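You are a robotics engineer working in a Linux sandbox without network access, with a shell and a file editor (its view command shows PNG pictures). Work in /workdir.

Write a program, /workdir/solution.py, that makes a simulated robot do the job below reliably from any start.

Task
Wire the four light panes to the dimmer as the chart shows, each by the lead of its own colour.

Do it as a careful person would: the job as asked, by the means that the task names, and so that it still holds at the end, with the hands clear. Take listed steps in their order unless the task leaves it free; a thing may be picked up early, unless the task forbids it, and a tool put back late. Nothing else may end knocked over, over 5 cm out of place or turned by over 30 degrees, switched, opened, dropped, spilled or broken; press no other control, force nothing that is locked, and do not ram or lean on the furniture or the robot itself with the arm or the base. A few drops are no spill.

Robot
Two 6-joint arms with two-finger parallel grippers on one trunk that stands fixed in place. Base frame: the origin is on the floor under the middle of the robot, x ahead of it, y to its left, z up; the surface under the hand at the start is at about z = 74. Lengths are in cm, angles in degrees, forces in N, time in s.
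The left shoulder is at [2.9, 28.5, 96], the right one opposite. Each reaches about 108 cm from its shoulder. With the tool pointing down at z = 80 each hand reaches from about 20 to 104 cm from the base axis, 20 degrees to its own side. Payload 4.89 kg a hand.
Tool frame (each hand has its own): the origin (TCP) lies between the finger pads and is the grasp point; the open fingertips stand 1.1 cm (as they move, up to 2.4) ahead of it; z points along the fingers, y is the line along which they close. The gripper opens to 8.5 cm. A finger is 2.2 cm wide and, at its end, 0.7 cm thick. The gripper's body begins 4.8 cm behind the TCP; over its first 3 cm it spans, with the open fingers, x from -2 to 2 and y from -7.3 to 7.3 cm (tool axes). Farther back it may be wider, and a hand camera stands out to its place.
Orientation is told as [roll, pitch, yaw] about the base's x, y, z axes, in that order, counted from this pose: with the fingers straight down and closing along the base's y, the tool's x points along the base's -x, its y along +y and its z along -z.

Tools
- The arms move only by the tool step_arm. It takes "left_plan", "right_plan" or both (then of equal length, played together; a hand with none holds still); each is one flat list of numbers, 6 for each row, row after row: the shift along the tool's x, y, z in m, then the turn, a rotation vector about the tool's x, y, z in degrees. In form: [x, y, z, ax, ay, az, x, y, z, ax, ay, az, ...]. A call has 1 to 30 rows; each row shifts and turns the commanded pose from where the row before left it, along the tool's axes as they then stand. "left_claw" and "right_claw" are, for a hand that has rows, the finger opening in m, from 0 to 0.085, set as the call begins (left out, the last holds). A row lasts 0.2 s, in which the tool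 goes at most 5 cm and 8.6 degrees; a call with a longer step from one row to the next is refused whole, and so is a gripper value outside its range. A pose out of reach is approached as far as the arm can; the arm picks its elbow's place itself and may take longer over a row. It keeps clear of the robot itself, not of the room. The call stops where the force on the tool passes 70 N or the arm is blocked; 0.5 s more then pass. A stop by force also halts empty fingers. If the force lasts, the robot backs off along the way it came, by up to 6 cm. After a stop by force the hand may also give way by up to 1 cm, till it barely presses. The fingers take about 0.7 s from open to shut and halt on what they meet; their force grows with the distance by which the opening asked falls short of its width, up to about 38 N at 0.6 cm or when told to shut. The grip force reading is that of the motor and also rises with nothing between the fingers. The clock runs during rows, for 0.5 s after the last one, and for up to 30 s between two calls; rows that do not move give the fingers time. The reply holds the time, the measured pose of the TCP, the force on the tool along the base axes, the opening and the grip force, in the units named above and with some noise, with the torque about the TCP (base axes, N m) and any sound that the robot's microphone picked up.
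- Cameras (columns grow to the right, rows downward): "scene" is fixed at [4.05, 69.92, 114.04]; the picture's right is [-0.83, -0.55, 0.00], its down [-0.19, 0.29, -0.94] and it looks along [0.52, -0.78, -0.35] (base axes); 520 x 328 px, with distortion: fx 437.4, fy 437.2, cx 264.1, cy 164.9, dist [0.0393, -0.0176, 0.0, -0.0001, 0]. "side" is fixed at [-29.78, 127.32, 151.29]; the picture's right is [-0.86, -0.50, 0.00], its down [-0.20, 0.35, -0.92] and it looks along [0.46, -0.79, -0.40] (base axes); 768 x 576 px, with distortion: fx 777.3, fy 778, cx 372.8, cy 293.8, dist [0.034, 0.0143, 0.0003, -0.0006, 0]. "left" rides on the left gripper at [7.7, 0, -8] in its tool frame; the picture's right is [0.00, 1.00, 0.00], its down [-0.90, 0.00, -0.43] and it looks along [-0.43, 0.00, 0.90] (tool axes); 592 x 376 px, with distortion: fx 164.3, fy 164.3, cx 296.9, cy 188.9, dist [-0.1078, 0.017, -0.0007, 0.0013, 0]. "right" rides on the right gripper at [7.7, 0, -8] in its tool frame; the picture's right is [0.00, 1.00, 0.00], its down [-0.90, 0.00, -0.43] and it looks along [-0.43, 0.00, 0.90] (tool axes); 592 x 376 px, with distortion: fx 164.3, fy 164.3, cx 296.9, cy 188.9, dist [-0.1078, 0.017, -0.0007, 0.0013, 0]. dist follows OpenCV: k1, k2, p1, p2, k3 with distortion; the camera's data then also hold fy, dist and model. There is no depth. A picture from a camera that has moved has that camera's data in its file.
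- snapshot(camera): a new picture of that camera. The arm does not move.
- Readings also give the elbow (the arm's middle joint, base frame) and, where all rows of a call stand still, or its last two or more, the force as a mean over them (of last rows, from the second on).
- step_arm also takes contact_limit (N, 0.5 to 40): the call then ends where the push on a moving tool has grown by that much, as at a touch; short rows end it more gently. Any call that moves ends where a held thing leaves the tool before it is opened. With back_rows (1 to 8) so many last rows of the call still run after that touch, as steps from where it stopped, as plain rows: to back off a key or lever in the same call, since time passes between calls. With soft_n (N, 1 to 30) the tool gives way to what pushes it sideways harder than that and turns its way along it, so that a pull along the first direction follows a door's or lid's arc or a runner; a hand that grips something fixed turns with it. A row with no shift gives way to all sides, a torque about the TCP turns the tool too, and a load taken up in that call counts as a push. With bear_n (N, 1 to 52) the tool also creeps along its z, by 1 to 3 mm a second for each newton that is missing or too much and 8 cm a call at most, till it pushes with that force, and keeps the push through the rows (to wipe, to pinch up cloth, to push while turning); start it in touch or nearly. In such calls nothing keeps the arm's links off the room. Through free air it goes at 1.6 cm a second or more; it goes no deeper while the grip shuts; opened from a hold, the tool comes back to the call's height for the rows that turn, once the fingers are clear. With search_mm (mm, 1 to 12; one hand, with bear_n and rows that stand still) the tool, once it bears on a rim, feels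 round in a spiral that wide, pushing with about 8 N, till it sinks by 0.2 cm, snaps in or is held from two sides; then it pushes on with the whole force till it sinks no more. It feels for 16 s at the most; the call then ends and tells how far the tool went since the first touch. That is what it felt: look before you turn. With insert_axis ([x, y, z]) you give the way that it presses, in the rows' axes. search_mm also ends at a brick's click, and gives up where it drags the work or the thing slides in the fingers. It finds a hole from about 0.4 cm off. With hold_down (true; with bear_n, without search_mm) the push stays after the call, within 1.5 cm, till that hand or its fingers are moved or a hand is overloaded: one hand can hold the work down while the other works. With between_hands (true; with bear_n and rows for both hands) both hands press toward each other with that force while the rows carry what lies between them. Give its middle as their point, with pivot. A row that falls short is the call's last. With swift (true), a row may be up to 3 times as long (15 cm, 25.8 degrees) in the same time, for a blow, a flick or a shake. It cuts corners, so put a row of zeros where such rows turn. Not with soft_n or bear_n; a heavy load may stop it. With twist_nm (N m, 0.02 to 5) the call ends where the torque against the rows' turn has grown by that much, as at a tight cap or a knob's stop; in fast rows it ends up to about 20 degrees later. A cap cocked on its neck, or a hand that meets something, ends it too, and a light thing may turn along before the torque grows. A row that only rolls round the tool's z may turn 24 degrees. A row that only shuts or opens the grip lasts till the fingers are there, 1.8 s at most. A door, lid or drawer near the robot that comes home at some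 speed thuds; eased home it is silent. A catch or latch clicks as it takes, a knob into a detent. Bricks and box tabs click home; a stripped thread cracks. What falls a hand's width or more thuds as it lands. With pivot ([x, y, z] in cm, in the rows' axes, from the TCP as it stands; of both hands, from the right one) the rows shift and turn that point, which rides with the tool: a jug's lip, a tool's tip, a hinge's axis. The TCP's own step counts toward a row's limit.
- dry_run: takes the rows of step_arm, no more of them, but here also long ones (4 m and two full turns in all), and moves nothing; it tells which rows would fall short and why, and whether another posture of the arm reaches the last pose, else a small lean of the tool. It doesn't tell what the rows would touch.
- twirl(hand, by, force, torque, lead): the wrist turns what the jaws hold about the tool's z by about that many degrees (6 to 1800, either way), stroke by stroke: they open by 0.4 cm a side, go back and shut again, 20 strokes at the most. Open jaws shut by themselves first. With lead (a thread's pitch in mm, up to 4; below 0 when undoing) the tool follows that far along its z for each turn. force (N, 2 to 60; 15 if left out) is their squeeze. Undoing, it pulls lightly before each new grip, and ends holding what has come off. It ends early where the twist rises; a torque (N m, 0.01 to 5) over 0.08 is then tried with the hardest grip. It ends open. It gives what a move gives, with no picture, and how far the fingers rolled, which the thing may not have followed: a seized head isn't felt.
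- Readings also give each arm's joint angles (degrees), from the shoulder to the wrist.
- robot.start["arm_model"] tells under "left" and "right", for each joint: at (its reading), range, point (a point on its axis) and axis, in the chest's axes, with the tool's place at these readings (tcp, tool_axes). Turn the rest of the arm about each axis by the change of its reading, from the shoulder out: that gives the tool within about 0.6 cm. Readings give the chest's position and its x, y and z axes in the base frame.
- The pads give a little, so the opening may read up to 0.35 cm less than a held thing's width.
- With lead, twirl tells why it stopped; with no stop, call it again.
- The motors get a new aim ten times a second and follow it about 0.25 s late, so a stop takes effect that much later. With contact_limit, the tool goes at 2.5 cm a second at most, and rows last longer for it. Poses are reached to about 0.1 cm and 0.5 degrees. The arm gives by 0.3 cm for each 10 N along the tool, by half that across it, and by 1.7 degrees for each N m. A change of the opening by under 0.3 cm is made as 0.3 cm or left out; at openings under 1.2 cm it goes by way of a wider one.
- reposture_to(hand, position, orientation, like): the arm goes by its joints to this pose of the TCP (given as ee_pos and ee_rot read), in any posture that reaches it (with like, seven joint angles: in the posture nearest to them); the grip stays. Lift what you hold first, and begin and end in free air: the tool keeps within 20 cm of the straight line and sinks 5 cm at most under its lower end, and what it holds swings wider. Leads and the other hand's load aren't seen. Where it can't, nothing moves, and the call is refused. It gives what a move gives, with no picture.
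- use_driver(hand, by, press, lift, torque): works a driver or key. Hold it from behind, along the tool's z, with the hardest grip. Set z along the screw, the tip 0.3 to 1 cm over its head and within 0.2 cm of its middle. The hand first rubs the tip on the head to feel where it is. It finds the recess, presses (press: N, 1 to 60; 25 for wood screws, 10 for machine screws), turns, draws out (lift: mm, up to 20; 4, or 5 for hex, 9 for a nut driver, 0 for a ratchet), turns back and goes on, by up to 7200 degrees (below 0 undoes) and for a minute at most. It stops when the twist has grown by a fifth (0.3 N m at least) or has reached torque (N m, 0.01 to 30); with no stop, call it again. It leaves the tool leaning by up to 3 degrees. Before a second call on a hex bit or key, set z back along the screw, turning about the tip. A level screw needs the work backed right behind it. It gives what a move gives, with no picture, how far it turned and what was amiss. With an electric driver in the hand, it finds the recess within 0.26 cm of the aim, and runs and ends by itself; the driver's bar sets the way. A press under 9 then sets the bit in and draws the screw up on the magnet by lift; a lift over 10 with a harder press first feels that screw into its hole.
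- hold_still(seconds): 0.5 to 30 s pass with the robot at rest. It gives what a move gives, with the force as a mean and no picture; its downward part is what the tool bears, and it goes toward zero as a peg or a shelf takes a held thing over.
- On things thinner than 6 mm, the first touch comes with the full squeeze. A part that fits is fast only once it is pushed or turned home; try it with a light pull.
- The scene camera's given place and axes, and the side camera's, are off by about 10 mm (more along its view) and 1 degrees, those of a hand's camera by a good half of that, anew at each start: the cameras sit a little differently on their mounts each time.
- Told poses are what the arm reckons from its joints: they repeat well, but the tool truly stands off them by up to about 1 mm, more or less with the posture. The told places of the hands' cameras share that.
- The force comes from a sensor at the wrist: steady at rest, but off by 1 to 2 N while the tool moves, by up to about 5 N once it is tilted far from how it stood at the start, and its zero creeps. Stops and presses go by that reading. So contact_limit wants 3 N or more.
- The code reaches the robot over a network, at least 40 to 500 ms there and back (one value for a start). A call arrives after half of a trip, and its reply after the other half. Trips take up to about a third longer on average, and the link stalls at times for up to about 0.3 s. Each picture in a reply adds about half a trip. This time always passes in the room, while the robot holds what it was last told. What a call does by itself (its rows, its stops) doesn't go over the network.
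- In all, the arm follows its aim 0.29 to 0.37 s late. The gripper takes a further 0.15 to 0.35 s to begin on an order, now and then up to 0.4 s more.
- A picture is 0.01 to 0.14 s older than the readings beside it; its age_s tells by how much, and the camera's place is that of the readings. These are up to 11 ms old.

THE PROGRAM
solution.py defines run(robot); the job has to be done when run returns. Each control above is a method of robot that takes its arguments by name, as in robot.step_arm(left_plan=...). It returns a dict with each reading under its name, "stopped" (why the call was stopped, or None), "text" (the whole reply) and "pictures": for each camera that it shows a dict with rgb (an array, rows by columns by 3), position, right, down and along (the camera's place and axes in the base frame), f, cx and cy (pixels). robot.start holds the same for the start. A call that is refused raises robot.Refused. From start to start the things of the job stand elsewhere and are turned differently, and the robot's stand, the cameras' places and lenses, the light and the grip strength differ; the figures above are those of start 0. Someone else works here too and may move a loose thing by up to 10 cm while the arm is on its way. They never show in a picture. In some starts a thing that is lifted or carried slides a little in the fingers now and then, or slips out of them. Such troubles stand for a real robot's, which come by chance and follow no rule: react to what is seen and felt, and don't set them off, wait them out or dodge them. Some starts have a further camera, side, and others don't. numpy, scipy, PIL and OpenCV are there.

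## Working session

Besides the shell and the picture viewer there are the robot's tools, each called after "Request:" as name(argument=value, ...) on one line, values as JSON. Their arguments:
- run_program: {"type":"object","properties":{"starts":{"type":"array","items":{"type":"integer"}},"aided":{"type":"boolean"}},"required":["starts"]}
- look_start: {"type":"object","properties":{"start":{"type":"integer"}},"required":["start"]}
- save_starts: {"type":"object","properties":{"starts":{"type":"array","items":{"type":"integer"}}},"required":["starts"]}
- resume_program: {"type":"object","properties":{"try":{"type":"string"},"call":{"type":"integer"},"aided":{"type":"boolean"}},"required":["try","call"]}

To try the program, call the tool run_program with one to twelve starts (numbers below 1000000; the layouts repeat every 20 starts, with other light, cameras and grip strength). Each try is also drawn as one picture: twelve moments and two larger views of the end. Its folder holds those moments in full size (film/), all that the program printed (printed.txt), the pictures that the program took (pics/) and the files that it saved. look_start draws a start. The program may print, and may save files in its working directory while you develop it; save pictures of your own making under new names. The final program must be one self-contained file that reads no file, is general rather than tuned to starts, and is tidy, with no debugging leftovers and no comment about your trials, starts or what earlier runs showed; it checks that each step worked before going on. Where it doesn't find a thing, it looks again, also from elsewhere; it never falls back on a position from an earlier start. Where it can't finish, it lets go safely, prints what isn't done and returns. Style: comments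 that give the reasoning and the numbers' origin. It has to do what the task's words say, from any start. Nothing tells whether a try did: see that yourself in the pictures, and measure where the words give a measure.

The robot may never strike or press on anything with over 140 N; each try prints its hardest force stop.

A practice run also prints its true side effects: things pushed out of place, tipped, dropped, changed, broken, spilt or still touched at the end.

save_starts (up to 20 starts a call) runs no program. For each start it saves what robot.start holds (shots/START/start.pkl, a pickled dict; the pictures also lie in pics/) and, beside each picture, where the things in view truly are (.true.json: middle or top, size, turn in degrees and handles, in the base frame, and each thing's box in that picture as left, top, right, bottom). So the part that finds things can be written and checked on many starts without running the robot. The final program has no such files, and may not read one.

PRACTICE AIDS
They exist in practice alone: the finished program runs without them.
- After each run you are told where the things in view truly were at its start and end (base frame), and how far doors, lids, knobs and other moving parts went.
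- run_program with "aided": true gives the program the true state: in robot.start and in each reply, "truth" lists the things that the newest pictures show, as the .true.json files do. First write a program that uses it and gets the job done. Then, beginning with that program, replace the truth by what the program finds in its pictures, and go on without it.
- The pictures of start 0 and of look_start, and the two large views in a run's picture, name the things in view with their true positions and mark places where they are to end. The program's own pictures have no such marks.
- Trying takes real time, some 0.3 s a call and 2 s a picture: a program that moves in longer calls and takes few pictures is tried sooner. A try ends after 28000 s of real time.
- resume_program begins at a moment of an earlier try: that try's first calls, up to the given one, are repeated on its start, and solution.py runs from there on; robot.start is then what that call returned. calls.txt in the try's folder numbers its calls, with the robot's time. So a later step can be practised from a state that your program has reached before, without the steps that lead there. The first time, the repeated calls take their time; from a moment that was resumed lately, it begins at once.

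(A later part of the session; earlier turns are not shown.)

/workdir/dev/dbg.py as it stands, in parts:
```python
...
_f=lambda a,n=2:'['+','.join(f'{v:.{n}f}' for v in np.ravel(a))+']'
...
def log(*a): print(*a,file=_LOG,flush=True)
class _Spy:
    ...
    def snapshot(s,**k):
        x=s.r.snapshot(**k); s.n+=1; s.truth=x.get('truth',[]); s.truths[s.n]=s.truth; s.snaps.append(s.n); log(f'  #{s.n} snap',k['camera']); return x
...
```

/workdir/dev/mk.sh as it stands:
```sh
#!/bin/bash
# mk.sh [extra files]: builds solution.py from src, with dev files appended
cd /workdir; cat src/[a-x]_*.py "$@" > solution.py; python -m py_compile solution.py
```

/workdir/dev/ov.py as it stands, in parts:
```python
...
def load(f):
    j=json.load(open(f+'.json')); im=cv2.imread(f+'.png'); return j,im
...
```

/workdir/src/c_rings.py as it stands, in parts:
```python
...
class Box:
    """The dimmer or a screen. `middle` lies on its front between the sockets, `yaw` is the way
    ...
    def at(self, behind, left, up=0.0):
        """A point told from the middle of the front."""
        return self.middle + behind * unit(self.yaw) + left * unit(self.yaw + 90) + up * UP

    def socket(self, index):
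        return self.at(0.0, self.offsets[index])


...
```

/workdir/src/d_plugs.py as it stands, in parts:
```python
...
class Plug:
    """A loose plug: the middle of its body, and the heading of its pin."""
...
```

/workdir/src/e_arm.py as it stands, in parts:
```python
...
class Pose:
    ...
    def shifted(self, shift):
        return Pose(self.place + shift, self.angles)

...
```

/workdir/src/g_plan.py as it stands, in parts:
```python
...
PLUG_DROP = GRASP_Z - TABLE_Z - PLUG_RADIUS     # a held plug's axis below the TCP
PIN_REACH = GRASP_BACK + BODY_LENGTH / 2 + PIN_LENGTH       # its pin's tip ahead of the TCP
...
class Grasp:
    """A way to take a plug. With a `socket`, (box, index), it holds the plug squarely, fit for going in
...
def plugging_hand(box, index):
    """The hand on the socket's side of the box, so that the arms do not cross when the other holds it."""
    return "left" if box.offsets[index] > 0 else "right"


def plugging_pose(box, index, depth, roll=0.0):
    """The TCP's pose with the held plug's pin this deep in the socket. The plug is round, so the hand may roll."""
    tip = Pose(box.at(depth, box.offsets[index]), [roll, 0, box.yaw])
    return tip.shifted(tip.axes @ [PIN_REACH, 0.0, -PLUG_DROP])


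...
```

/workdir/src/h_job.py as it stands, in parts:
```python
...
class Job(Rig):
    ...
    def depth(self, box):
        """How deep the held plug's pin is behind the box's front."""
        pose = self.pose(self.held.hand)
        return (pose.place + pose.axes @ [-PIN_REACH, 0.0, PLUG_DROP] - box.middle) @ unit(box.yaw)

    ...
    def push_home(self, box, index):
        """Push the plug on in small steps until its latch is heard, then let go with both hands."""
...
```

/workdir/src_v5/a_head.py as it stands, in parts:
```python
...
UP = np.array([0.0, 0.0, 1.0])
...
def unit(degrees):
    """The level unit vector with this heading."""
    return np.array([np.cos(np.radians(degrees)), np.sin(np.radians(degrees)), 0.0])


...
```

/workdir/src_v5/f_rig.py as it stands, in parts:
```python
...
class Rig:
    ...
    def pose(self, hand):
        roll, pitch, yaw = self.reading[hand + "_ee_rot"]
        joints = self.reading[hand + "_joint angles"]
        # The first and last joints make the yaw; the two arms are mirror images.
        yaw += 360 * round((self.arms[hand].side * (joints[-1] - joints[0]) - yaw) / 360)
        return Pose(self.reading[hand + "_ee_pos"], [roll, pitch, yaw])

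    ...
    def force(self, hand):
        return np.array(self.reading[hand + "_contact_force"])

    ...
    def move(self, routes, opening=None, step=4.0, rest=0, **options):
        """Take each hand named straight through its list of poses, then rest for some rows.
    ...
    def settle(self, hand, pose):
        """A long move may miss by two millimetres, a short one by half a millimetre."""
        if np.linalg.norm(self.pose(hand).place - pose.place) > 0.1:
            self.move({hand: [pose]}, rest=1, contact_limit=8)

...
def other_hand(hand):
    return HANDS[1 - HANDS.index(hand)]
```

```bash
cd /workdir && cat dev/dbg.py && cat dev/w5.py && cat dev/ctx.sh && ls runs | tail -30 && (python -m pyflakes solution.py 2>&1 | head) ; awk 'length > 130 {print FILENAME": "FNR": "length}' src/*.py
```

```text
# ======== dev overlay (never part of the final program)
import time as _time, pickle as _pickle
_f=lambda a,n=2:'['+','.join(f'{v:.{n}f}' for v in np.ravel(a))+']'
_LOG=open('log.txt','w')
def log(*a): print(*a,file=_LOG,flush=True)
class _Spy:
    def __init__(s,r): s.r=r; s.start=r.start; s.Refused=r.Refused; s.n=0; s.truth=[]; s.truths={}; s.snaps=[]; s.t0=_time.time()
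    def snapshot(s,**k):
        x=s.r.snapshot(**k); s.n+=1; s.truth=x.get('truth',[]); s.truths[s.n]=s.truth; s.snaps.append(s.n); log(f'  #{s.n} snap',k['camera']); return x
    def step_arm(s,**k):
        x=s.r.step_arm(**k); s.n+=1
        hs=[h for h in HANDS if h+'_plan' in k]; hold=[f"{h[0]}F{_f(x[h+'_contact_force'],0)}" for h in HANDS if h not in hs and x[h+'_contact_force'][2]>15]
        o={a.replace('contact_limit','cl'):(np.round(b,3).tolist() if not isinstance(b,bool) else b) for a,b in k.items() if 'plan' not in a}
        extra=[l for l in x['text'].splitlines() if l.startswith('heard') or ':' not in l]
        log(f"  #{s.n} t{x['t']:.0f}/{_time.time()-s.t0:.0f}",*[f"{h[0].upper()} {len(k[h+'_plan'])//6}r {_f(x[h+'_ee_pos'])} {_f(x[h+'_ee_rot'],1)} F{_f(x[h+'_contact_force'],1)} g{x[h+'_finger_gap']}" for h in hs],o or '',('STOP '+x['stopped'].replace('stopped in row','row').replace('the force on the tool changed by as much as was asked','limit').split(';')[0][:90]) if x['stopped'] else '',*extra,*hold)
        return x
    def __getattr__(s,a): return getattr(s.r,a)
def _d(x):
    if isinstance(x,Grasp): return f"Grasp({x.hand} {x.plug.colour} {_f(x.plug.middle[:2])} h{x.plug.heading:.0f} s{x.plug.score:.2f} to={(x.socket[0].kinds[0],x.socket[1]) if x.socket else None} {_f(x.pose.place)} {_f(x.pose.angles,0)} o{x.opening:.1f}{' CORD' if x.by_cord else ''})"
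    if isinstance(x,Box): return f"Box({x.kinds[0]} {_f(x.middle)} {x.yaw:.1f} {list(x.plugged)})"
    if isinstance(x,Pose): return f"{_f(x.place)}{_f(x.angles,0)}"
    if isinstance(x,(tuple,list)): return '('+' '.join(map(_d,x))+')'
    if isinstance(x,View): return 'V'
    if isinstance(x,np.ndarray): return _f(x,1)
    if isinstance(x,Plug): return f'Plug({x.colour} {_f(x.middle)} h{x.heading:.0f} s{x.score:.2f})'
    if isinstance(x,float): return f'{x:.2f}'
    if callable(x): return 'fn'
    return str(x)
_LOOKS=[]
def _trace(name):
    f=getattr(Job,name,None)
    if f is None: return
    def g(self,*a,**k):
        if name not in ('make_way','follow_box','pairings','aim','choose','carry','grasp_for'): log('>',name,_d(a))
        try: r=f(self,*a,**k)
        except Trouble as e:
            log('! TROUBLE in',name,':',e)
            if not getattr(e,'told',0): e.told=1; print(f'#{self.robot.n} {name}: {e}'.replace('stopped in row','row').replace('the force on the tool changed by as much as was asked','limit').split(';')[0][:100])
            raise
        if name=='pairings':
            r=list(r)
            if r: log('<',name,_d([(p,s[0].kinds[0],s[1]) for p,s in r]))
        elif name=='look_over':
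            _LOOKS.append(([(len(self.robot.snaps)-4+k,self.robot.snaps[k-4],v.camera.mount.copy(),v.camera.white) for k,v in enumerate(self.views)],[(b.kinds,b.middle.copy(),b.yaw,dict(b.plugged)) for b in self.boxes],[(t['name'],t.get('centre')) for n in self.robot.snaps[-4:] for t in self.robot.truths[n]]))
            _pickle.dump(_LOOKS,open('looks.pkl','wb'))
            if self.doubtful: print('#',self.robot.n,'doubtful',_d(self.doubtful))
        elif (r is not None and (name!='make_way' or r)) or name=='choose': log('<',name,_d(r),_d(a[0]) if name in('follow_box','grasp_for') else '')
        return r
    setattr(Job,name,g)
for _n in 'calibrate follow_box choose take hold_box find_hole push_home press_again plug_in put_down aim pairings carry look_over grasp_for draw_out brace lift_screen release_screen make_way haul_in'.split(): _trace(_n)
_run=run
def run(robot):
    spy=_Spy(robot)
    _run(spy)
    print('calls',spy.n,'real',round(_time.time()-spy.t0))

def run(robot):
    import re
    st=robot.start; spy=_Spy(robot); J=Job(spy)
    case=min(CASES,key=lambda c:abs(c[0]-st['t'])); _,(k,m,y),index=case
    J.boxes=[Box(k,m,y)]; box=J.boxes[0]; hand=plugging_hand(box,index); J.holder=other_hand(hand)
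    J.held=Grasp(Plug('red',np.zeros(3),0,1),hand,J.pose(hand))
    mv=J.move
    def move(*a,**k):
        r=mv(*a,**k)
        if J.held: log('     depth %.2f'%J.depth(box))
        return r
    J.move=move
    try: J.push_home(box,index)
    except Trouble as e: print(e)
    print(re.sub(r' t\d+/\d+| g1\S+|, .insert_axis.*\]|\n(?=     depth)','',open('log.txt').read()))
W,R,G=('white',)*4,('red','blue'),('green','amber')
CASES=[(902,(W,[56.49,0.06,78.26],0.0),3),(1109,(W,[56.56,0.06,78.26],0.6),3)]
#!/bin/bash
# ctx.sh run call [before] [after]
f=runs/$1/log.txt; n=$(grep -n "^  #$2 " $f | head -1 | cut -d: -f1); b=${3:-6}; a=${4:-2}
sed -n "$((n-b>1?n-b:1)),$((n+a))p" $f | sed -e 's/stopped in row/row/; s/the force on the tool changed by as much as was asked.\{0,8\}/limit/; s/contact_limit/cl/; s/0.022000000000000002/.022/' | cut -c1-210; echo
030_start55
030_start58
030_start74
031_start114
031_start42
031_start43
031_start44
031_start45
031_start47
031_start49
031_start51
031_start52
031_start54
031_start74
031_start94
032_start74
033_start54
034_start94
035_start134
035_start60
035_start61
035_start66
035_start68
035_start70
035_start73
035_start75
035_start76
035_start77
035_start78
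035_start79
python3.13: No module named pyflakes
src/d_plugs.py: 162: 134
src/d_plugs.py: 185: 136
src/e_arm.py: 107: 134
src/f_rig.py: 90: 133
src/h_job.py: 211: 137
src/h_job.py: 352: 136
src/h_job.py: 355: 132
```

```bash
cd /workdir && cat dev/push2.py; for r in runs/035_*; do echo "== $r"; grep -v "^$" $r/printed.txt | head -12; done
```

```text
import re,glob,sys,numpy as np
for f in sorted(glob.glob(f'/workdir/runs/{sys.argv[1]}*/log.txt')):
    L=open(f).read(); out=[]
    for m in re.finditer(r"> push_home \(Box\((\w+) \[(.*?)\] (\S+) .*\) (\d)\)\n((?:  #.*\n)+)",L):
        mid=np.array(eval(m.group(2))); y=np.radians(float(m.group(3))); u=np.array([np.cos(y),np.sin(y),0]); F=[];D=[];snap=None
        for l in m.group(5).splitlines():
            g=re.search(r'r \[(.*?)\] \[(.*?)\] F\[(.*?)\] g(\S+)',l); p=np.array(eval(g.group(1))); F.append(-np.array(eval(g.group(3)))@u); D.append((p-mid)@u+2.95)
            if 'snap' in l: snap=len(F); break
        out.append(f'{snap or "X"}:{max(F):.0f}N/{D[-1] if snap else max(D):.1f}')
    print(f.split('/')[3][4:],*out)
== runs/035_start134
#287 push_home: the plug did not latch
All four panes are wired as the chart shows.
calls 569 real 1146
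== runs/035_start60
#178 push_home: the plug did not latch
All four panes are wired as the chart shows.
calls 549 real 1066
== runs/035_start61
#109 aim: the plug is covered, or not where it was
#468 aim: the plug is covered, or not where it was
All four panes are wired as the chart shows.
calls 579 real 1085
== runs/035_start66
#375 take: the fingers did not get down to the plug
#439 carry: a cord holds the hand back
All four panes are wired as the chart shows.
calls 571 real 1121
== runs/035_start68
#449 carry: a cord holds the hand back
#470 carry: a cord holds the hand back
#737 push_home: the plug did not latch
All four panes are wired as the chart shows.
calls 863 real 1933
== runs/035_start70
#243 take: the fingers shut to 1.44 cm, which is not the plug's width
All four panes are wired as the chart shows.
calls 564 real 1044
== runs/035_start73
#367 push_home: the plug did not latch
# 380 doubtful ((Box(red [54.69,-32.74,78.27] -3.7 [0, 1]) 1))
All four panes are wired as the chart shows.
calls 455 real 816
== runs/035_start75
#141 carry: a cord holds the hand back
All four panes are wired as the chart shows.
calls 465 real 888
== runs/035_start76
#209 carry: the plug slipped out
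All four panes are wired as the chart shows.
calls 458 real 881
== runs/035_start77
All four panes are wired as the chart shows.
calls 557 real 1040
== runs/035_start78
All four panes are wired as the chart shows.
calls 442 real 759
== runs/035_start79
#443 take: the fingers shut to 0.0 cm, which is not the plug's width
All four panes are wired as the chart shows.
calls 562 real 1214
```

```bash
cd /workdir && cp -r src src_v6 && cat dev/ed.py && dev/mk.sh && python - <<'E'
import ast,re,collections
s=open('solution.py').read(); t=ast.parse(s)
names=collections.Counter(re.findall(r'[A-Za-z_]\w*',s))
defs=set()
for n in ast.walk(t):
    if isinstance(n,(ast.FunctionDef,ast.ClassDef)): defs.add(n.name)
    if isinstance(n,ast.Name) and isinstance(n.ctx,ast.Store): defs.add(n.id)
    if isinstance(n,ast.Attribute) and isinstance(n.ctx,ast.Store): defs.add(n.attr)
    if isinstance(n,ast.arg): defs.add(n.arg)
    if isinstance(n,ast.alias): defs.add((n.asname or n.name).split('.')[-1])
print([d for d in defs if names[d]<2])
# unused locals
for f in ast.walk(t):
    if isinstance(f,ast.FunctionDef):
        st={n.id for n in ast.walk(f) if isinstance(n,ast.Name) and isinstance(n.ctx,ast.Store)}|{a.arg for a in f.args.args}
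        ld={n.id for n in ast.walk(f) if isinstance(n,ast.Name) and isinstance(n.ctx,ast.Load)}
        u=st-ld-{'_','self'}
        if u: print(f.name,u)
E
awk 'length > 125 {print FILENAME": "FNR": "length}' src/*.py | wc -l; awk 'length > 120 {print FILENAME": "FNR": "length}' src/*.py | wc -l
```

```text
def sub(p,*pairs):
    p='/workdir/src/'+p; s=open(p).read()
    for a,b in pairs:
        assert s.count(a)==1,(p,a,s.count(a))
        s=s.replace(a,b)
    open(p,'w').write(s)
def between(p,a,b,new):
    p='/workdir/src/'+p; s=open(p).read()
    assert s.count(a)==1,(p,a,s.count(a))
    i=s.index(a); j=s.index(b,i) if b else len(s)
    open(p,'w').write(s[:i]+new+s[j:])
['run']
19
42
```

```bash
cd /workdir && dev/ctx.sh 035_start68 737 32 3 | cut -c1-170; dev/ctx.sh 035_start134 287 36 3 | cut -c1-170
```

```text
  #706 t1532/1576 R 1r [49.60,-2.04,85.77] [0.0,-14.9,-10.7] F[1.0,-1.2,0.3] g1.08 {'cl': 4.5}  lF[9,-4,45]
  #707 t1533/1578 R 1r [49.96,-1.38,85.45] [-0.1,-7.5,-11.1] F[1.3,-1.7,0.5] g1.08 {'cl': 4.5}  lF[9,-4,44]
  #708 t1534/1580 R 1r [50.52,-0.92,85.02] [0.1,-0.2,-10.7] F[0.8,-0.6,0.4] g1.08 {'cl': 4.5}  lF[8,-4,46]
  #709 t1537/1585 R 3r [50.45,-0.87,80.16] [-0.2,0.1,-11.2] F[0.9,-0.8,0.6] g1.08 {'cl': 4.5}  lF[9,-4,44]
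  #710 t1538/1587 R 1r [50.80,-1.00,80.23] [0.1,-0.3,-10.7] F[-0.3,-0.8,0.6] g1.08 {'cl': 12}  lF[8,-3,45]
  #711 t1541/1591 R 13r [51.74,-1.13,80.22] [-0.2,0.1,-11.2] F[-1.6,-0.7,0.9] g1.08 {'cl': 11} STOP row 13 (right hand): limit lF[9,-4,45]
> push_home (Box(white [54.60,0.64,78.27] -11.0 [3, 0, 1]) 2)
  #712 t1542/1592 R 3r [51.74,-1.15,80.24] [-0.2,0.4,-11.2] F[-6.1,0.5,0.8] g1.08   lF[9,-4,45]
  #713 t1544/1593 R 3r [51.72,-1.21,80.22] [0.1,0.2,-10.5] F[-9.0,3.0,0.7] g1.08   lF[9,-4,44]
  #714 t1545/1594 R 3r [51.73,-1.18,80.22] [-0.1,0.3,-11.0] F[-14.6,1.0,2.4] g1.08   lF[9,-4,44]
  #715 t1546/1595 R 2r [51.67,-1.13,80.15] [-0.2,-1.3,-11.2] F[-16.5,3.6,2.3] g1.08   lF[9,-4,44]
  #716 t1548/1597 R 3r [51.78,-1.16,80.26] [-0.3,1.4,-10.9] F[-15.8,2.6,2.7] g1.08   lF[9,-4,44]
  #717 t1549/1599 R 2r [51.75,-1.08,80.20] [-0.3,0.1,-12.6] F[-16.7,3.4,1.5] g1.08   lF[8,-5,45]
  #718 t1550/1600 R 3r [51.71,-1.20,80.21] [-0.2,0.1,-9.6] F[-15.7,2.6,2.6] g1.08   lF[8,-5,44]
  #719 t1551/1602 R 3r [51.60,-1.14,80.07] [-0.2,-3.1,-10.8] F[-16.0,4.6,0.9] g1.08   lF[8,-5,45]
  #720 t1553/1605 R 5r [51.85,-1.20,80.34] [-0.1,2.9,-10.8] F[-15.2,2.4,2.7] g1.08   lF[8,-5,45]
  #721 t1555/1608 R 6r [51.52,-1.10,79.94] [-0.4,-5.4,-11.2] F[-19.0,2.8,0.3] g1.08   lF[8,-5,44]
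  #722 t1556/1611 R 4r [51.75,-1.05,80.19] [0.0,-0.4,-13.4] F[-14.2,3.8,0.2] g1.08   lF[7,-5,44]
  #723 t1558/1613 R 4r [51.75,-1.27,80.24] [-0.3,0.6,-8.7] F[-16.9,2.4,0.7] g1.08   lF[8,-5,44]
  #724 t1560/1616 R 6r [51.43,-1.12,79.79] [-0.1,-8.1,-11.0] F[-18.2,2.0,-0.9] g1.08   lF[7,-5,44]
  #725 t1562/1620 R 8r [51.87,-1.22,80.37] [-0.2,3.3,-10.9] F[-17.8,3.3,1.5] g1.08   lF[8,-5,44]
  #726 t1564/1624 R 7r [51.49,-1.12,79.85] [-0.2,-7.3,-11.0] F[-19.2,3.9,0.1] g1.08   lF[8,-5,45]
  #727 t1566/1627 R 5r [51.74,-1.09,80.19] [-0.2,-0.2,-13.1] F[-17.3,5.2,0.4] g1.08   lF[8,-5,44]
  #728 t1567/1629 R 3r [51.74,-1.27,80.22] [-0.1,0.3,-9.1] F[-18.3,3.7,0.9] g1.08   lF[8,-5,44]
  #729 t1569/1632 R 5r [51.49,-1.15,79.87] [-0.3,-6.8,-10.7] F[-17.8,3.8,0.0] g1.08   lF[8,-5,44]
  #730 t1571/1636 R 8r [51.88,-1.21,80.35] [-0.3,3.1,-11.2] F[-22.7,5.6,2.3] g1.08   lF[8,-5,44]
  #731 t1573/1639 R 7r [51.50,-1.14,79.89] [-0.1,-6.9,-10.8] F[-22.1,4.4,0.2] g1.08   lF[8,-5,44]
  #732 t1575/1642 R 5r [51.79,-1.09,80.21] [-0.2,-0.3,-13.3] F[-20.2,3.4,-0.5] g1.08   lF[8,-5,44]
  #733 t1576/1645 R 4r [51.78,-1.29,80.23] [0.0,0.1,-8.9] F[-22.0,3.4,0.9] g1.08   lF[8,-5,44]
  #734 t1578/1648 R 5r [51.53,-1.13,79.89] [-0.5,-6.9,-10.7] F[-22.4,4.5,0.6] g1.08   lF[8,-5,44]
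  #735 t1580/1649 R 5r [51.54,-1.13,79.89] [-0.5,-6.9,-10.7] F[-22.4,4.2,0.0] g1.08   lF[8,-5,44]
  #736 t1582/1652 R 6r [51.15,-1.10,79.96] [0.1,-1.5,-11.4] F[1.5,-1.6,-0.3] g1.08   lF[7,-4,45]
  #737 t1584/1655 R 6r [49.49,-0.76,80.03] [0.1,-1.4,-11.4] F[1.4,-1.2,0.3] g1.08   lF[7,-4,45]
! TROUBLE in push_home : the plug did not latch
! TROUBLE in plug_in : the plug did not latch
  #738 t1585/1657 L 3r [61.31,4.54,85.27] [-23.8,-0.1,-11.2] F[-0.2,-0.5,1.4] g0.0  

  #252 t639/538 L 1r [51.96,-18.00,85.43] [0.0,-7.6,5.7] F[0.5,-0.4,0.0] g1.09 {'cl': 4.5}  rF[12,2,46]
  #253 t641/540 L 2r [52.28,-18.55,84.92] [0.0,0.2,6.2] F[0.3,-0.4,1.2] g1.09 {'cl': 4.5}  rF[11,2,46]
  #254 t644/544 L 3r [52.41,-18.57,80.20] [0.0,0.1,6.2] F[0.3,0.0,1.0] g1.09 {'cl': 4.5}  rF[11,2,45]
  #255 t645/545 L 1r [52.69,-18.50,80.12] [0.0,0.1,6.2] F[0.0,0.0,0.8] g1.09 {'cl': 12}  rF[12,2,46]
  #256 t649/550 L 13r [53.62,-18.49,80.23] [0.3,0.2,6.2] F[0.0,-0.3,0.3] g1.09 {'cl': 11} STOP row 13 (left hand): limit rF[11,2,46]
> push_home (Box(red [56.63,-23.23,78.26] 6.1 [1]) 0)
  #257 t650/551 L 3r [53.57,-18.43,80.22] [-0.1,-0.1,6.1] F[-4.7,-1.3,0.5] g1.09   rF[11,2,45]
  #258 t652/552 L 3r [53.59,-18.45,80.23] [0.7,0.2,6.0] F[-10.5,-0.8,1.2] g1.09   rF[11,2,45]
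  #259 t654/554 L 3r [53.59,-18.43,80.23] [0.3,0.2,6.0] F[-13.0,-0.7,1.7] g1.09   rF[12,2,45]
  #260 t655/555 L 3r [53.61,-18.44,80.24] [0.4,0.5,6.0] F[-18.7,-0.1,2.7] g1.09   rF[12,2,45]
  #261 t657/557 L 3r [53.54,-18.42,80.15] [-0.2,-1.9,6.2] F[-15.3,-2.4,1.4] g1.09   rF[12,2,45]
  #262 t658/559 L 4r [53.69,-18.43,80.31] [0.4,1.6,6.0] F[-17.3,-1.1,1.7] g1.09   rF[12,2,45]
  #263 t660/560 L 3r [53.61,-18.37,80.24] [0.2,-0.1,4.6] F[-15.2,-1.2,1.8] g1.09   rF[11,2,45]
  #264 t662/562 L 3r [53.65,-18.52,80.25] [0.5,0.2,7.6] F[-15.0,-1.9,0.0] g1.09   rF[12,2,44]
  #265 t663/563 L 3r [53.54,-18.45,80.10] [0.3,-2.9,6.3] F[-19.3,-0.5,1.5] g1.09   rF[12,2,44]
  #266 t665/565 L 4r [53.78,-18.41,80.35] [0.2,2.9,6.1] F[-14.2,-2.7,-1.0] g1.09   rF[11,2,45]
  #267 t667/567 L 3r [53.79,-18.42,80.36] [0.4,3.1,6.1] F[-19.7,-1.1,2.1] g1.09   rF[12,2,45]
  #268 t669/570 L 7r [53.53,-18.42,80.01] [0.1,-5.8,5.9] F[-15.1,-3.1,0.5] g1.09   rF[12,2,45]
  #269 t671/572 L 5r [53.75,-18.32,80.28] [0.5,0.0,3.7] F[-16.3,0.3,0.2] g1.09   rF[12,2,45]
  #270 t673/574 L 3r [53.78,-18.53,80.27] [0.4,0.1,8.6] F[-16.8,-1.4,1.9] g1.09   rF[12,2,45]
  #271 t675/577 L 6r [53.47,-18.44,79.88] [0.4,-8.0,6.0] F[-15.2,-2.6,-1.0] g1.09   rF[11,2,45]
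  #272 t678/580 L 9r [53.99,-18.40,80.47] [0.1,3.1,5.9] F[-19.0,-1.3,2.2] g1.09   rF[12,2,44]
  #273 t680/583 L 7r [53.61,-18.47,79.98] [0.2,-6.9,6.5] F[-18.3,-0.3,0.9] g1.09   rF[12,2,44]
  #274 t682/586 L 6r [53.89,-18.33,80.32] [0.3,0.1,3.9] F[-16.5,-2.1,0.7] g1.09   rF[12,2,44]
  #275 t684/588 L 4r [53.91,-18.51,80.32] [0.5,0.0,8.0] F[-18.9,-0.2,2.7] g1.09   rF[12,2,45]
  #276 t686/590 L 5r [54.14,-18.37,80.18] [0.1,-7.9,6.4] F[-8.3,-1.2,3.5] g1.09   rF[12,2,45]
  #277 t688/592 L 4r [54.19,-18.35,80.24] [0.3,-6.7,6.0] F[-13.7,-0.6,3.4] g1.09   rF[12,2,45]
  #278 t690/594 L 3r [54.22,-18.37,80.22] [0.3,-7.0,6.4] F[-17.4,0.3,3.3] g1.09   rF[12,2,44]
  #279 t692/597 L 8r [54.59,-18.32,80.56] [0.6,2.5,6.0] F[-19.5,-0.7,2.9] g1.09   rF[12,2,44]
  #280 t694/599 L 6r [54.68,-18.27,80.19] [0.1,-6.3,6.1] F[-14.1,-0.8,1.7] g1.09   rF[13,2,44]
  #281 t696/600 L 3r [54.69,-18.27,80.16] [0.5,-7.0,5.9] F[-16.8,-0.1,2.2] g1.09   rF[13,2,44]
  #282 t698/602 L 7r [55.03,-18.17,80.38] [0.1,-0.5,4.4] F[-17.4,-3.3,0.0] g1.09   rF[13,3,44]
  #283 t700/604 L 4r [55.08,-18.23,80.41] [0.4,0.4,6.7] F[-21.8,2.5,0.6] g1.12   rF[13,2,43]
  #284 t702/606 L 5r [54.96,-18.26,80.08] [0.1,-6.6,7.1] F[-18.7,-1.4,0.7] g1.09   rF[13,2,44]
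  #285 t704/607 L 5r [54.97,-18.26,80.08] [0.1,-6.7,7.1] F[-18.3,-1.3,0.5] g1.09   rF[13,2,44]
  #286 t707/610 L 7r [54.95,-18.26,80.26] [0.2,-2.3,6.7] F[11.8,0.6,-0.5] g1.09   rF[9,2,45]
  #287 t711/615 L 13r [50.90,-18.75,80.22] [0.3,-1.1,6.2] F[0.9,-0.5,0.6] g1.09   rF[-7,-0,45]
! TROUBLE in push_home : the plug did not latch
! TROUBLE in plug_in : the plug did not latch
  #288 t713/616 R 3r [58.27,-28.87,85.78] [-8.3,-32.4,63.9] F[0.4,0.0,-0.4] g0.0  
```

```bash
cd /workdir && cat > dev/push3.py <<'E'
import re,glob,sys,numpy as np
rows=[]
for pre in sys.argv[1:]:
  for f in sorted(glob.glob(f'/workdir/runs/{pre}*/log.txt')):
    L=open(f).read()
    for m in re.finditer(r"> find_hole \(Box\((\w+) \[(.*?)\] (\S+) .*\) (\d) (\S+)\)\n((?:  #.*\n)+)> push_home.*\n((?:  #.*\n)+)",L):
        mid=np.array(eval(m.group(2))); y=np.radians(float(m.group(3))); u=np.array([np.cos(y),np.sin(y),0]); v=np.array([-np.sin(y),np.cos(y),0])
        def parse(l):
            g=re.search(r'#(\d+) .*?r \[(.*?)\] \[(.*?)\] F\[(.*?)\] g(\S+)',l); p=np.array(eval(g.group(2))); return int(g.group(1)),(p-mid)@u+2.95,np.array(eval(g.group(4))),p
        probes=[parse(l) for l in m.group(6).splitlines() if "'cl': 11" in l]
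        F=[];D=[];snap=None
        for l in m.group(7).splitlines():
            n,d,fo,p=parse(l); F.append(-fo@u); D.append(d)
            if 'snap' in l: snap=len(F); break
        rows.append((probes[-1][1],f.split('/')[3],probes[-1][0],len(probes),snap,max(F),D[-1],[round(p[1],2) for p in probes], 'snap' in m.group(6), float(m.group(5))))
rows.sort()
print(len(rows))
for r in rows:
    if r[0]<0.62 or r[4] is None or r[4]>9: print(f'{r[0]:.2f}',r[1],r[2],'probes',[float(x) for x in r[7]],'snap',r[4],f'{r[5]:.0f}N end {r[6]:.2f}',r[8],r[9])
d=np.array([r[0] for r in rows]); print(np.histogram(d,np.arange(0.4,1.5,0.05)))
E
python dev/push3.py 028 029 030 031 035
```

```text
284
0.46 035_start77 337 probes [0.44, 0.28, 0.26, 0.3, 0.3, 0.46] snap 14 18N end 1.56 False -0.0
0.46 035_start134 256 probes [0.46] snap None 21N end -2.27 False 0.0
0.48 035_start68 711 probes [0.48] snap None 23N end -1.80 False -0.0
0.49 030_start55 458 probes [0.12, 0.49] snap 13 20N end 1.22 False 12.0
0.49 035_start68 615 probes [0.49] snap 17 19N end 1.50 False -12.0
0.50 030_start44 530 probes [0.5] snap 15 17N end 1.76 False 12.0
0.50 030_start74 546 probes [0.5] snap None 23N end -2.42 False 12.0
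0.52 031_start51 562 probes [0.52] snap 24 19N end 2.25 False 0.0
0.54 035_start60 153 probes [0.42, 0.54] snap None 21N end -1.77 False -12.0
0.54 031_start45 242 probes [0.31, 0.31, 0.29, 0.54] snap 21 21N end 1.41 False -12.0
0.60 031_start45 430 probes [0.6] snap 4 12N end 0.96 False -0.0
0.63 030_start55 353 probes [0.38, 0.63] snap 25 21N end 1.92 False -0.0
0.63 030_start74 620 probes [0.63] snap None 22N end -1.72 False -0.0
0.65 031_start51 216 probes [-0.01, -0.12, 0.09, -0.09, -0.12, -0.11, -0.11, 0.65] snap 11 21N end 1.29 False -0.0
0.66 030_start49 378 probes [0.66] snap 12 19N end 1.41 False 0.0
0.70 035_start70 413 probes [0.24, 0.29, 0.7] snap 11 17N end 1.69 False 12.0
0.70 031_start44 553 probes [0.42, 0.7] snap 20 19N end 1.59 False -12.0
0.73 030_start44 441 probes [0.45, 0.73] snap 19 19N end 1.65 False 12.0
0.78 030_start44 595 probes [0.16, 0.17, 0.78] snap 15 18N end 1.60 False -0.0
0.78 031_start51 364 probes [0.78] snap 10 18N end 1.45 False 12.0
0.82 035_start73 359 probes [0.1, 0.82] snap None 17N end -1.83 False -0.0
0.84 030_start58 439 probes [0.15, 0.15, 0.84] snap 11 20N end 1.60 False 12.0
(array([ 0,  7,  3,  0,  3,  8, 34, 64, 72, 50, 41,  1,  1,  0,  0,  0,  0,
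        0,  0,  0,  0]), array([0.4 , 0.45, 0.5 , 0.55, 0.6 , 0.65, 0.7 , 0.75, 0.8 , 0.85, 0.9 ,
       0.95, 1.  , 1.05, 1.1 , 1.15, 1.2 , 1.25, 1.3 , 1.35, 1.4 , 1.45]))
```

```bash
cd /workdir && grep -n "> find_hole" runs/035_start134/log.txt | head -4; dev/ctx.sh 035_start134 254 14 0 | cut -c1-150; dev/ctx.sh 035_start60 153 14 3 | cut -c1-170; python - <<'E'
import json,glob
f=sorted(glob.glob('/workdir/shots/0/pics/*left*.true.json')+glob.glob('/workdir/shots/0/*left*.true.json'))[0]
for t in json.load(open(f)) if isinstance(json.load(open(f)),list) else json.load(open(f)).values():
    print(str(t)[:400])
E
```

```text
193:> find_hole (Box(green [60.87,23.75,78.30] 2.8 []) 1 -0.00)
256:> find_hole (Box(red [56.67,-23.46,78.25] 5.6 []) 1 -0.00)
349:> find_hole (Box(red [56.63,-23.23,78.26] 6.1 [1]) 0 0.00)
445:> find_hole (Box(white [60.32,-0.23,78.27] 3.8 []) 3 -17.00)
> hold_box (Box(red [56.67,-23.29,78.26] 6.2 [1]) 0)
  #243 t623/520 R 15r [58.91,-28.94,85.67] [-7.9,-32.7,62.9] F[-0.7,-0.1,-0.8] g0.0 {'right_claw': 0.0} 
  #244 t625/521 R 1r [58.81,-28.89,83.45] [-8.4,-32.4,63.7] F[0.1,-0.4,-0.5] g0.0 {'cl': 6} 
  #245 t626/522 R 8r [58.82,-28.91,83.13] [-8.4,-32.4,63.6] F[0.3,-0.5,0.1] g0.0 {'cl': 4} STOP row 4 (right hand): limit
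  #246 t628/524 R 5r [58.79,-28.92,83.08] [-9.0,-33.2,64.1] F[-7.9,1.3,43.4] g0.0 {'bear_n': 45.0, 'hold_down': True, 'insert_axis': [0.538, 0.118, 0.
  #247 t631/526 R 6r [58.69,-28.93,83.06] [-10.6,-33.8,65.0] F[12.7,2.6,45.4] g0.0 {'bear_n': 45.0, 'hold_down': True, 'insert_axis': [0.538, 0.118, 0
< hold_box 0.00 
  #248 t634/531 L 5r [50.79,-16.28,86.63] [-0.1,-29.8,6.2] F[0.5,-0.7,-0.2] g1.09 {'cl': 4.5}  rF[13,2,45]
  #249 snap left
> find_hole (Box(red [56.63,-23.23,78.26] 6.1 [1]) 0 0.00)
  #250 t636/534 L 1r [51.16,-16.82,86.18] [0.0,-22.5,6.2] F[0.9,-0.6,-0.3] g1.09 {'cl': 4.5}  rF[12,2,45]
  #251 t638/536 L 1r [51.61,-17.44,85.87] [-0.1,-14.9,6.3] F[0.5,-0.5,-0.4] g1.09 {'cl': 4.5}  rF[12,2,46]
  #252 t639/538 L 1r [51.96,-18.00,85.43] [0.0,-7.6,5.7] F[0.5,-0.4,0.0] g1.09 {'cl': 4.5}  rF[12,2,46]
  #253 t641/540 L 2r [52.28,-18.55,84.92] [0.0,0.2,6.2] F[0.3,-0.4,1.2] g1.09 {'cl': 4.5}  rF[11,2,46]
  #254 t644/544 L 3r [52.41,-18.57,80.20] [0.0,0.1,6.2] F[0.3,0.0,1.0] g1.09 {'cl': 4.5}  rF[11,2,45]

  #141 t307/311 R 5r [66.08,-6.98,83.00] [-0.2,-0.2,29.1] F[-10.9,-4.8,44.3] g0.0 {'bear_n': 45.0, 'hold_down': True, 'insert_axis': [-0.0, -0.0, 1.0]} 
  #142 t309/312 R 7r [66.03,-6.99,83.02] [-0.6,-1.4,29.1] F[8.3,0.4,46.0] g0.0 {'bear_n': 45.0, 'hold_down': True, 'insert_axis': [-0.0, -0.0, 1.0]} 
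< hold_box -12.00 
  #143 t313/316 L 5r [54.63,4.56,86.66] [-0.3,-30.0,-1.0] F[0.1,0.0,0.5] g1.08 {'cl': 4.5}  rF[8,0,45]
  #144 snap left
> find_hole (Box(white [59.67,-0.32,78.26] -0.9 []) 1 -12.00)
  #145 t315/319 L 2r [55.11,3.81,86.07] [-4.0,-20.1,-1.1] F[0.1,0.8,0.9] g1.08 {'cl': 4.5}  rF[8,0,46]
  #146 t316/321 L 2r [55.53,3.12,85.55] [-8.1,-9.9,-0.6] F[-0.5,-0.1,1.3] g1.08 {'cl': 4.5}  rF[8,0,46]
  #147 t317/322 L 2r [55.91,2.51,85.00] [-12.0,-0.1,-1.4] F[-0.3,0.2,2.0] g1.08 {'cl': 4.5}  rF[8,0,46]
  #148 t320/325 L 3r [55.97,2.43,80.07] [-12.0,-0.2,-0.8] F[0.2,-0.6,2.5] g1.08 {'cl': 4.5}  rF[8,0,46]
  #149 t321/326 L 1r [56.32,2.38,80.16] [-11.7,0.4,-0.8] F[-0.7,-0.7,1.8] g1.08 {'cl': 12}  rF[8,1,46]
  #150 t324/330 L 13r [57.18,2.45,80.12] [-12.2,0.3,-0.9] F[-2.2,0.7,1.6] g1.08 {'cl': 11} STOP row 13 (left hand): limit rF[8,0,46]
  #151 t325/331 L 2r [56.30,2.48,80.16] [-12.0,-0.2,-0.9] F[0.5,-0.4,1.9] g1.08   rF[8,0,46]
  #152 t326/332 L 1r [56.26,2.35,80.40] [-12.0,-0.2,-0.9] F[-0.2,0.1,1.4] g1.08 {'cl': 12}  rF[8,0,46]
  #153 t329/336 L 13r [57.30,2.46,80.42] [-12.0,-0.2,-0.9] F[-0.1,-0.7,0.9] g1.08 {'cl': 11} STOP row 12 (left hand): limit rF[8,0,46]
> push_home (Box(white [59.67,-0.32,78.26] -0.9 []) 1)
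  #154 t330/337 L 3r [57.35,2.43,80.48] [-12.0,-0.1,-0.9] F[-5.3,0.2,4.0] g1.08   rF[8,0,46]
  #155 t332/339 L 3r [57.40,2.44,80.49] [-12.0,0.5,-1.0] F[-9.3,1.0,5.8] g1.08   rF[8,0,45]

0.0
[{'name': 'green lead', 'centre': [50.3, -19.3, 74.3], 'corners': [[46.1, -7.7, 74.5], [49.5, -29.7, 74.3], [53.1, -29.4, 74.2], [50.3, -7.1, 74.5]], 'top_z': 74.6, 'box': [125, 116, 199, 152]}, {'name': 'green plug', 'centre': [45.2, -5.6, 74.5], 'size': [1.1, 1.1, 5.0], 'yaw': -157.0, 'tilt': 90, 'foot_top_z': [73.9, 75.2], 'box': [193, 107, 209, 119]}, {'name': 'green plug', 'centre': [50.0, -4
```

```bash
cd /workdir && cat > dev/mkw8.py <<'E'
# mkw8.py RUN:CALL ... -> dev/cases8.py ; CALL = last call of the carry in find_hole
import sys,re
cases=[]
for a in sys.argv[1:]:
    r,c=a.split(':'); L=open(f'/workdir/runs/{r}/log.txt').read(); i=L.index(f'  #{c} ')
    m=list(re.finditer(r"> find_hole \(Box\((\w+) \[(.*?)\] (\S+) .*\) (\d) (\S+)\)\n",L[:i]))[-1]
    t=int(re.match(r'  #\d+ t(\d+)',L[i:]).group(1))
    cases.append((t,m.group(1),eval('['+m.group(2)+']'),float(m.group(3)),int(m.group(4)),float(m.group(5))))
open('/workdir/dev/cases8.py','w').write(f'CASES={cases!r}\n'); print(cases)
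E
cat > dev/w8.py <<'E'

def _setup(robot):
    st=robot.start; spy=_Spy(robot); J=Job(spy)
    _,k,m,y,index,roll=min(CASES,key=lambda c:abs(c[0]-st['t']))
    J.boxes=[Box((k,)*(4 if k=='white' else 2),m,y)]; box=J.boxes[0]; hand=plugging_hand(box,index); J.holder=other_hand(hand)
    J.held=Grasp(Plug('red',np.zeros(3),0,1),hand,J.pose(hand))
    return spy,J,box,index,roll,hand
def _true(spy,J,box,index,hand):
    seen={}
    for cam in (other_hand(hand),'scene',hand):
        for t in spy.snapshot(camera=cam).get('truth',[]): seen[t['name'],tuple(t.get('centre') or ())]=t
    P=J.pose(hand); exp=P.place+P.axes@[-PIN_REACH+2.5,0,PLUG_DROP]
    for t in seen.values():
        c=np.array(t.get('centre') or [0,0,0])
        if 'plug' in t['name'] and np.linalg.norm(c-exp)<1.5: print('plug',c,'exp',_f(exp),'d',_f(c-exp),'yaw',t.get('yaw'),'hand',P.angles,'tilt',t.get('tilt'),t.get('foot_top_z'))
        elif 'socket' in t['name'] and np.linalg.norm(c-box.socket(index))<2: print({k:v for k,v in t.items() if k!='box'},'believed',_f(box.socket(index)))
        elif t['name'].startswith(('dimmer','screen','light')) and np.linalg.norm(c[:2]-box.middle[:2])<8: print({k:v for k,v in t.items() if k!='box'},'believed',_f(box.at(4.5,0)),box.yaw)
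def run(robot):
    spy,J,box,index,roll,hand=_setup(robot)
    _true(spy,J,box,index,hand)
    for left,up in [(0,0),(0,.27),(0,-.27),(.23,.14),(-.23,-.14),(-.23,.14),(.23,-.14),(0,.54),(0,0)]:
        ready=plugging_pose(box,index,-0.5,roll).shifted(left*unit(box.yaw+90)+up*UP)
        J.move({hand:[ready]},step=0.5,contact_limit=12); J.settle(hand,ready)
        J.move({hand:[ready.shifted(1.5*unit(box.yaw))]},step=0.12,contact_limit=11)
        d=J.pose(hand).place-ready.place
        print((left,up),'depth %.2f'%J.depth(box),'side %.2f up %.2f'%(d@unit(box.yaw+90),d[2]),_f(J.force(hand),1))
        if (left,up)==(0,0): _true(spy,J,box,index,hand)
        J.move({hand:[ready]},step=0.5)
    _true(spy,J,box,index,hand)
E
python dev/mkw8.py 035_start134:254 035_start60:148 035_start68:709 && dev/mk.sh dev/dbg.py dev/cases8.py dev/w8.py
```

```text
[(644, 'red', [56.63, -23.23, 78.26], 6.1, 0, 0.0), (320, 'white', [59.67, -0.32, 78.26], -0.9, 1, -12.0), (1537, 'white', [54.6, 0.64, 78.27], -11.0, 2, -0.0)]
```

Request:
resume_program(try="035_start60", call=148, aided=true)

```text
start 60: the program ran to its end; ended at 374 s after 40 calls; force stops 0; side effects: lp dimmer is still touched; lp green lead b is still touched; picture: runs/036_start60/film.png
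truly, at the start (base frame, cm): green lead middle [50.3, -19.3, 74.3]; green plug middle [45.2, -5.6, 74.5], turned -157.0 degrees; green plug middle [50.0, -4.9, 74.5], turned -173.0 degrees; amber lead middle [41.4, 29.3, 74.2]; amber plug middle [34.2, 16.6, 74.5], turned -8.0 degrees; amber plug middle [38.7, 15.0, 74.5], turned -16.0 degrees; red lead middle [43.6, 16.9, 74.2]; red plug middle [41.2, 2.5, 74.5], turned 38.0 degrees; red plug middle [45.4, 4.8, 74.5], turned 40.0 degrees; blue lead middle [44.3, -23.5, 74.3]; blue plug middle [35.6, -11.7, 74.5], turned 27.0 degrees; blue plug middle [40.0, -9.7, 74.5], turned 25.0 degrees; green and amber screen middle [65.5, 23.7, 83.9], turned -90.0 degrees; red and blue screen middle [64.3, -23.9, 83.9], turned -85.0 degrees; brass thumb nut middle [65.5, 40.0, 74.7], turned 90.0 degrees; brass thumb nut middle [60.0, 43.0, 74.7], turned 90.0 degrees
truly, at the end (base frame, cm): green lead middle [47.6, 12.8, 76.1]; green plug middle [60.0, 28.8, 78.2], turned 88.0 degrees; green plug middle [56.4, 2.1, 78.6], turned -75.0 degrees; amber lead middle [41.4, 29.3, 74.2]; amber plug middle [34.2, 16.6, 74.5], turned -16.0 degrees; amber plug middle [38.1, 15.3, 74.6], turned 156.0 degrees; red lead middle [43.3, 17.5, 74.2]; red plug middle [41.4, 4.3, 74.6], turned -145.0 degrees; red plug middle [45.3, 4.8, 74.6], turned 37.0 degrees; blue lead middle [49.3, -8.0, 75.1]; blue plug middle [33.7, -12.1, 74.6], turned 94.0 degrees; blue plug middle [38.6, 2.2, 74.6], turned 82.0 degrees; dimmer middle [64.1, -0.5, 77.3], turned -91.0 degrees; red and blue screen middle [64.3, -23.9, 83.9], turned -85.0 degrees; wiring chart middle [84.9, 5.4, 91.3], turned -87.0 degrees; green and amber screen middle [65.5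, 23.7, 83.9], turned -90.0 degrees
plug [56.1  2.1 78.5] exp [56.44,2.04,78.21] d [-0.34,0.06,0.29] yaw -75.0 hand [-12.   -0.2  -0.8] tilt 74 [77.1, 79.9]
{'name': 'dimmer', 'centre': [64.1, -0.5, 77.3], 'size': [19.6, 9.0, 6.6], 'yaw': -91.0, 'tilt': 0, 'foot_top_z': [74.0, 80.6]} believed [64.17,-0.39,78.26] -0.9
(0, 0) depth 0.38 side -0.02 up -0.02 [-3.6,-0.4,1.3]
plug [57.3  2.1 78.5] exp [57.58,1.99,78.24] d [-0.28,0.11,0.26] yaw -74.0 hand [-12.1   0.3  -0.8] tilt 73 [77.1, 80.0]
{'name': 'dimmer', 'centre': [64.1, -0.5, 77.3], 'size': [19.6, 9.0, 6.6], 'yaw': -91.0, 'tilt': 0, 'foot_top_z': [74.0, 80.6]} believed [64.17,-0.39,78.26] -0.9
(0, 0.27) depth 0.60 side 0.02 up 0.08 [-1.6,-1.8,3.5]
(0, -0.27) depth 0.40 side 0.00 up -0.03 [-3.5,0.6,1.7]
(0.23, 0.14) depth 0.39 side 0.04 up -0.03 [-1.4,-1.5,2.1]
(-0.23, -0.14) depth 0.41 side 0.04 up -0.09 [-2.6,0.8,1.7]
(-0.23, 0.14) depth 0.39 side 0.05 up -0.06 [-0.3,-0.1,2.7]
(0.23, -0.14) depth 0.38 side 0.03 up -0.03 [-2.7,-0.7,1.5]
(0, 0.54) depth 0.58 side 0.02 up -0.18 [-6.5,0.5,-1.1]
(0, 0) depth 0.38 side 0.02 up -0.02 [-1.9,-0.8,3.0]
plug [57.3  2.1 78.5] exp [57.59,2.04,78.23] d [-0.29,0.06,0.27] yaw -74.0 hand [-11.8   0.8  -0.9] tilt 73 [77.0, 80.0]
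{'name': 'dimmer', 'centre': [64.1, -0.5, 77.3], 'size': [19.6, 9.0, 6.6], 'yaw': -91.0, 'tilt': 0, 'foot_top_z': [74.0, 80.6]} believed [64.17,-0.39,78.26] -0.9
plug [56.4  2.1 78.6] exp [56.75,2.03,78.28] d [-0.35,0.07,0.32] yaw -75.0 hand [-11.9  -0.4  -0.9] tilt 74 [77.2, 80.0]
{'name': 'dimmer', 'centre': [64.1, -0.5, 77.3], 'size': [19.6, 9.0, 6.6], 'yaw': -91.0, 'tilt': 0, 'foot_top_z': [74.0, 80.6]} believed [64.17,-0.39,78.26] -0.9
```

Request:
resume_program(try="035_start134", call=254, aided=true)

```text
start 134: the program ran to its end; ended at 711 s after 40 calls; force stops 0; side effects: lp screen b is still touched; lp red lead b is still touched; picture: runs/037_start134/film.png
truly, at the start (base frame, cm): green lead middle [50.9, -23.6, 74.2]; green plug middle [42.8, -11.5, 74.5], turned 71.0 degrees; green plug middle [47.2, -9.5, 74.5], turned 27.0 degrees; amber lead middle [38.3, 15.4, 74.2]; amber plug middle [35.7, 1.1, 74.5], turned 12.0 degrees; amber plug middle [40.5, 1.0, 74.5], turned 4.0 degrees; red lead middle [50.5, 15.6, 74.2]; red plug middle [50.1, 1.1, 74.5], turned 27.0 degrees; red plug middle [54.9, 1.8, 74.5], turned 14.0 degrees; blue lead middle [34.1, -28.9, 74.2]; blue plug middle [32.8, -14.4, 74.5], turned 147.0 degrees; blue plug middle [37.6, -14.8, 74.5], turned -1.0 degrees; red and blue screen middle [60.3, -23.1, 84.0], turned -86.0 degrees; green and amber screen middle [65.3, 23.9, 83.9], turned -88.0 degrees; dimmer middle [64.7, 0.0, 77.3], turned -87.0 degrees; wiring chart middle [82.0, -3.5, 91.3], turned -84.0 degrees
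truly, at the end (base frame, cm): green lead middle [45.9, 11.9, 74.4]; green plug middle [32.7, -3.2, 74.6], turned 124.0 degrees; green plug middle [33.9, 25.1, 74.6], turned -84.0 degrees; amber lead middle [41.4, 18.6, 74.8]; amber plug middle [35.6, 1.3, 74.6], turned 175.0 degrees; amber plug middle [59.9, 18.5, 78.2], turned -128.0 degrees; red lead middle [46.8, -2.0, 75.5]; red plug middle [45.9, 1.6, 74.6], turned -127.0 degrees; red plug middle [52.8, -18.7, 78.5], turned 31.0 degrees; blue lead middle [37.5, -31.2, 75.0]; blue plug middle [32.8, -14.4, 74.6], turned 4.0 degrees; blue plug middle [55.9, -28.5, 78.2], turned 83.0 degrees; red and blue screen middle [61.0, -22.9, 83.9], turned -85.0 degrees; dimmer middle [64.7, 0.0, 77.3], turned -87.0 degrees; wiring chart middle [82.0, -3.5, 91.3], turned -84.0 degrees; green and amber screen middle [65.3, 23.9, 83.9], turned -87.0 degrees
plug [ 52.5 -18.7  78.5] exp [52.82,-18.51,78.27] d [-0.32,-0.19,0.23] yaw 31.0 hand [0.  0.1 6.2] tilt 73 [77.2, 79.8]
(0, 0) depth 0.44 side -0.02 up -0.01 [0.2,-0.2,0.7]
plug [ 53.7 -18.6  78.5] exp [54.04,-18.38,78.25] d [-0.34,-0.22,0.25] yaw 30.0 hand [0.3 0.2 6.2] tilt 73 [77.2, 79.9]
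(0, 0.27) depth 0.66 side 0.02 up 0.12 [0.9,-1.5,1.9]
(0, -0.27) depth 0.45 side -0.09 up -0.01 [-1.3,-0.4,0.8]
(0.23, 0.14) depth 0.42 side -0.02 up -0.07 [-0.3,-0.7,0.4]
(-0.23, -0.14) depth 0.43 side -0.06 up -0.04 [-1.5,-1.1,0.9]
(-0.23, 0.14) depth 0.43 side -0.03 up -0.07 [0.1,-0.1,0.7]
(0.23, -0.14) depth 0.44 side -0.03 up 0.00 [-0.4,0.0,1.0]
(0, 0.54) depth 0.66 side -0.01 up -0.10 [-9.7,-0.9,-0.3]
(0, 0) depth 0.42 side 0.01 up -0.11 [-2.4,0.2,0.2]
plug [ 53.7 -18.5  78.4] exp [54.02,-18.37,78.15] d [-0.32,-0.13,0.25] yaw 30.0 hand [ 0.1 -0.1  5.7] tilt 73 [77.1, 79.7]
plug [ 52.8 -18.7  78.5] exp [53.17,-18.52,78.33] d [-0.37,-0.18,0.17] yaw 31.0 hand [0.1 0.1 6.2] tilt 73 [77.2, 79.8]
```

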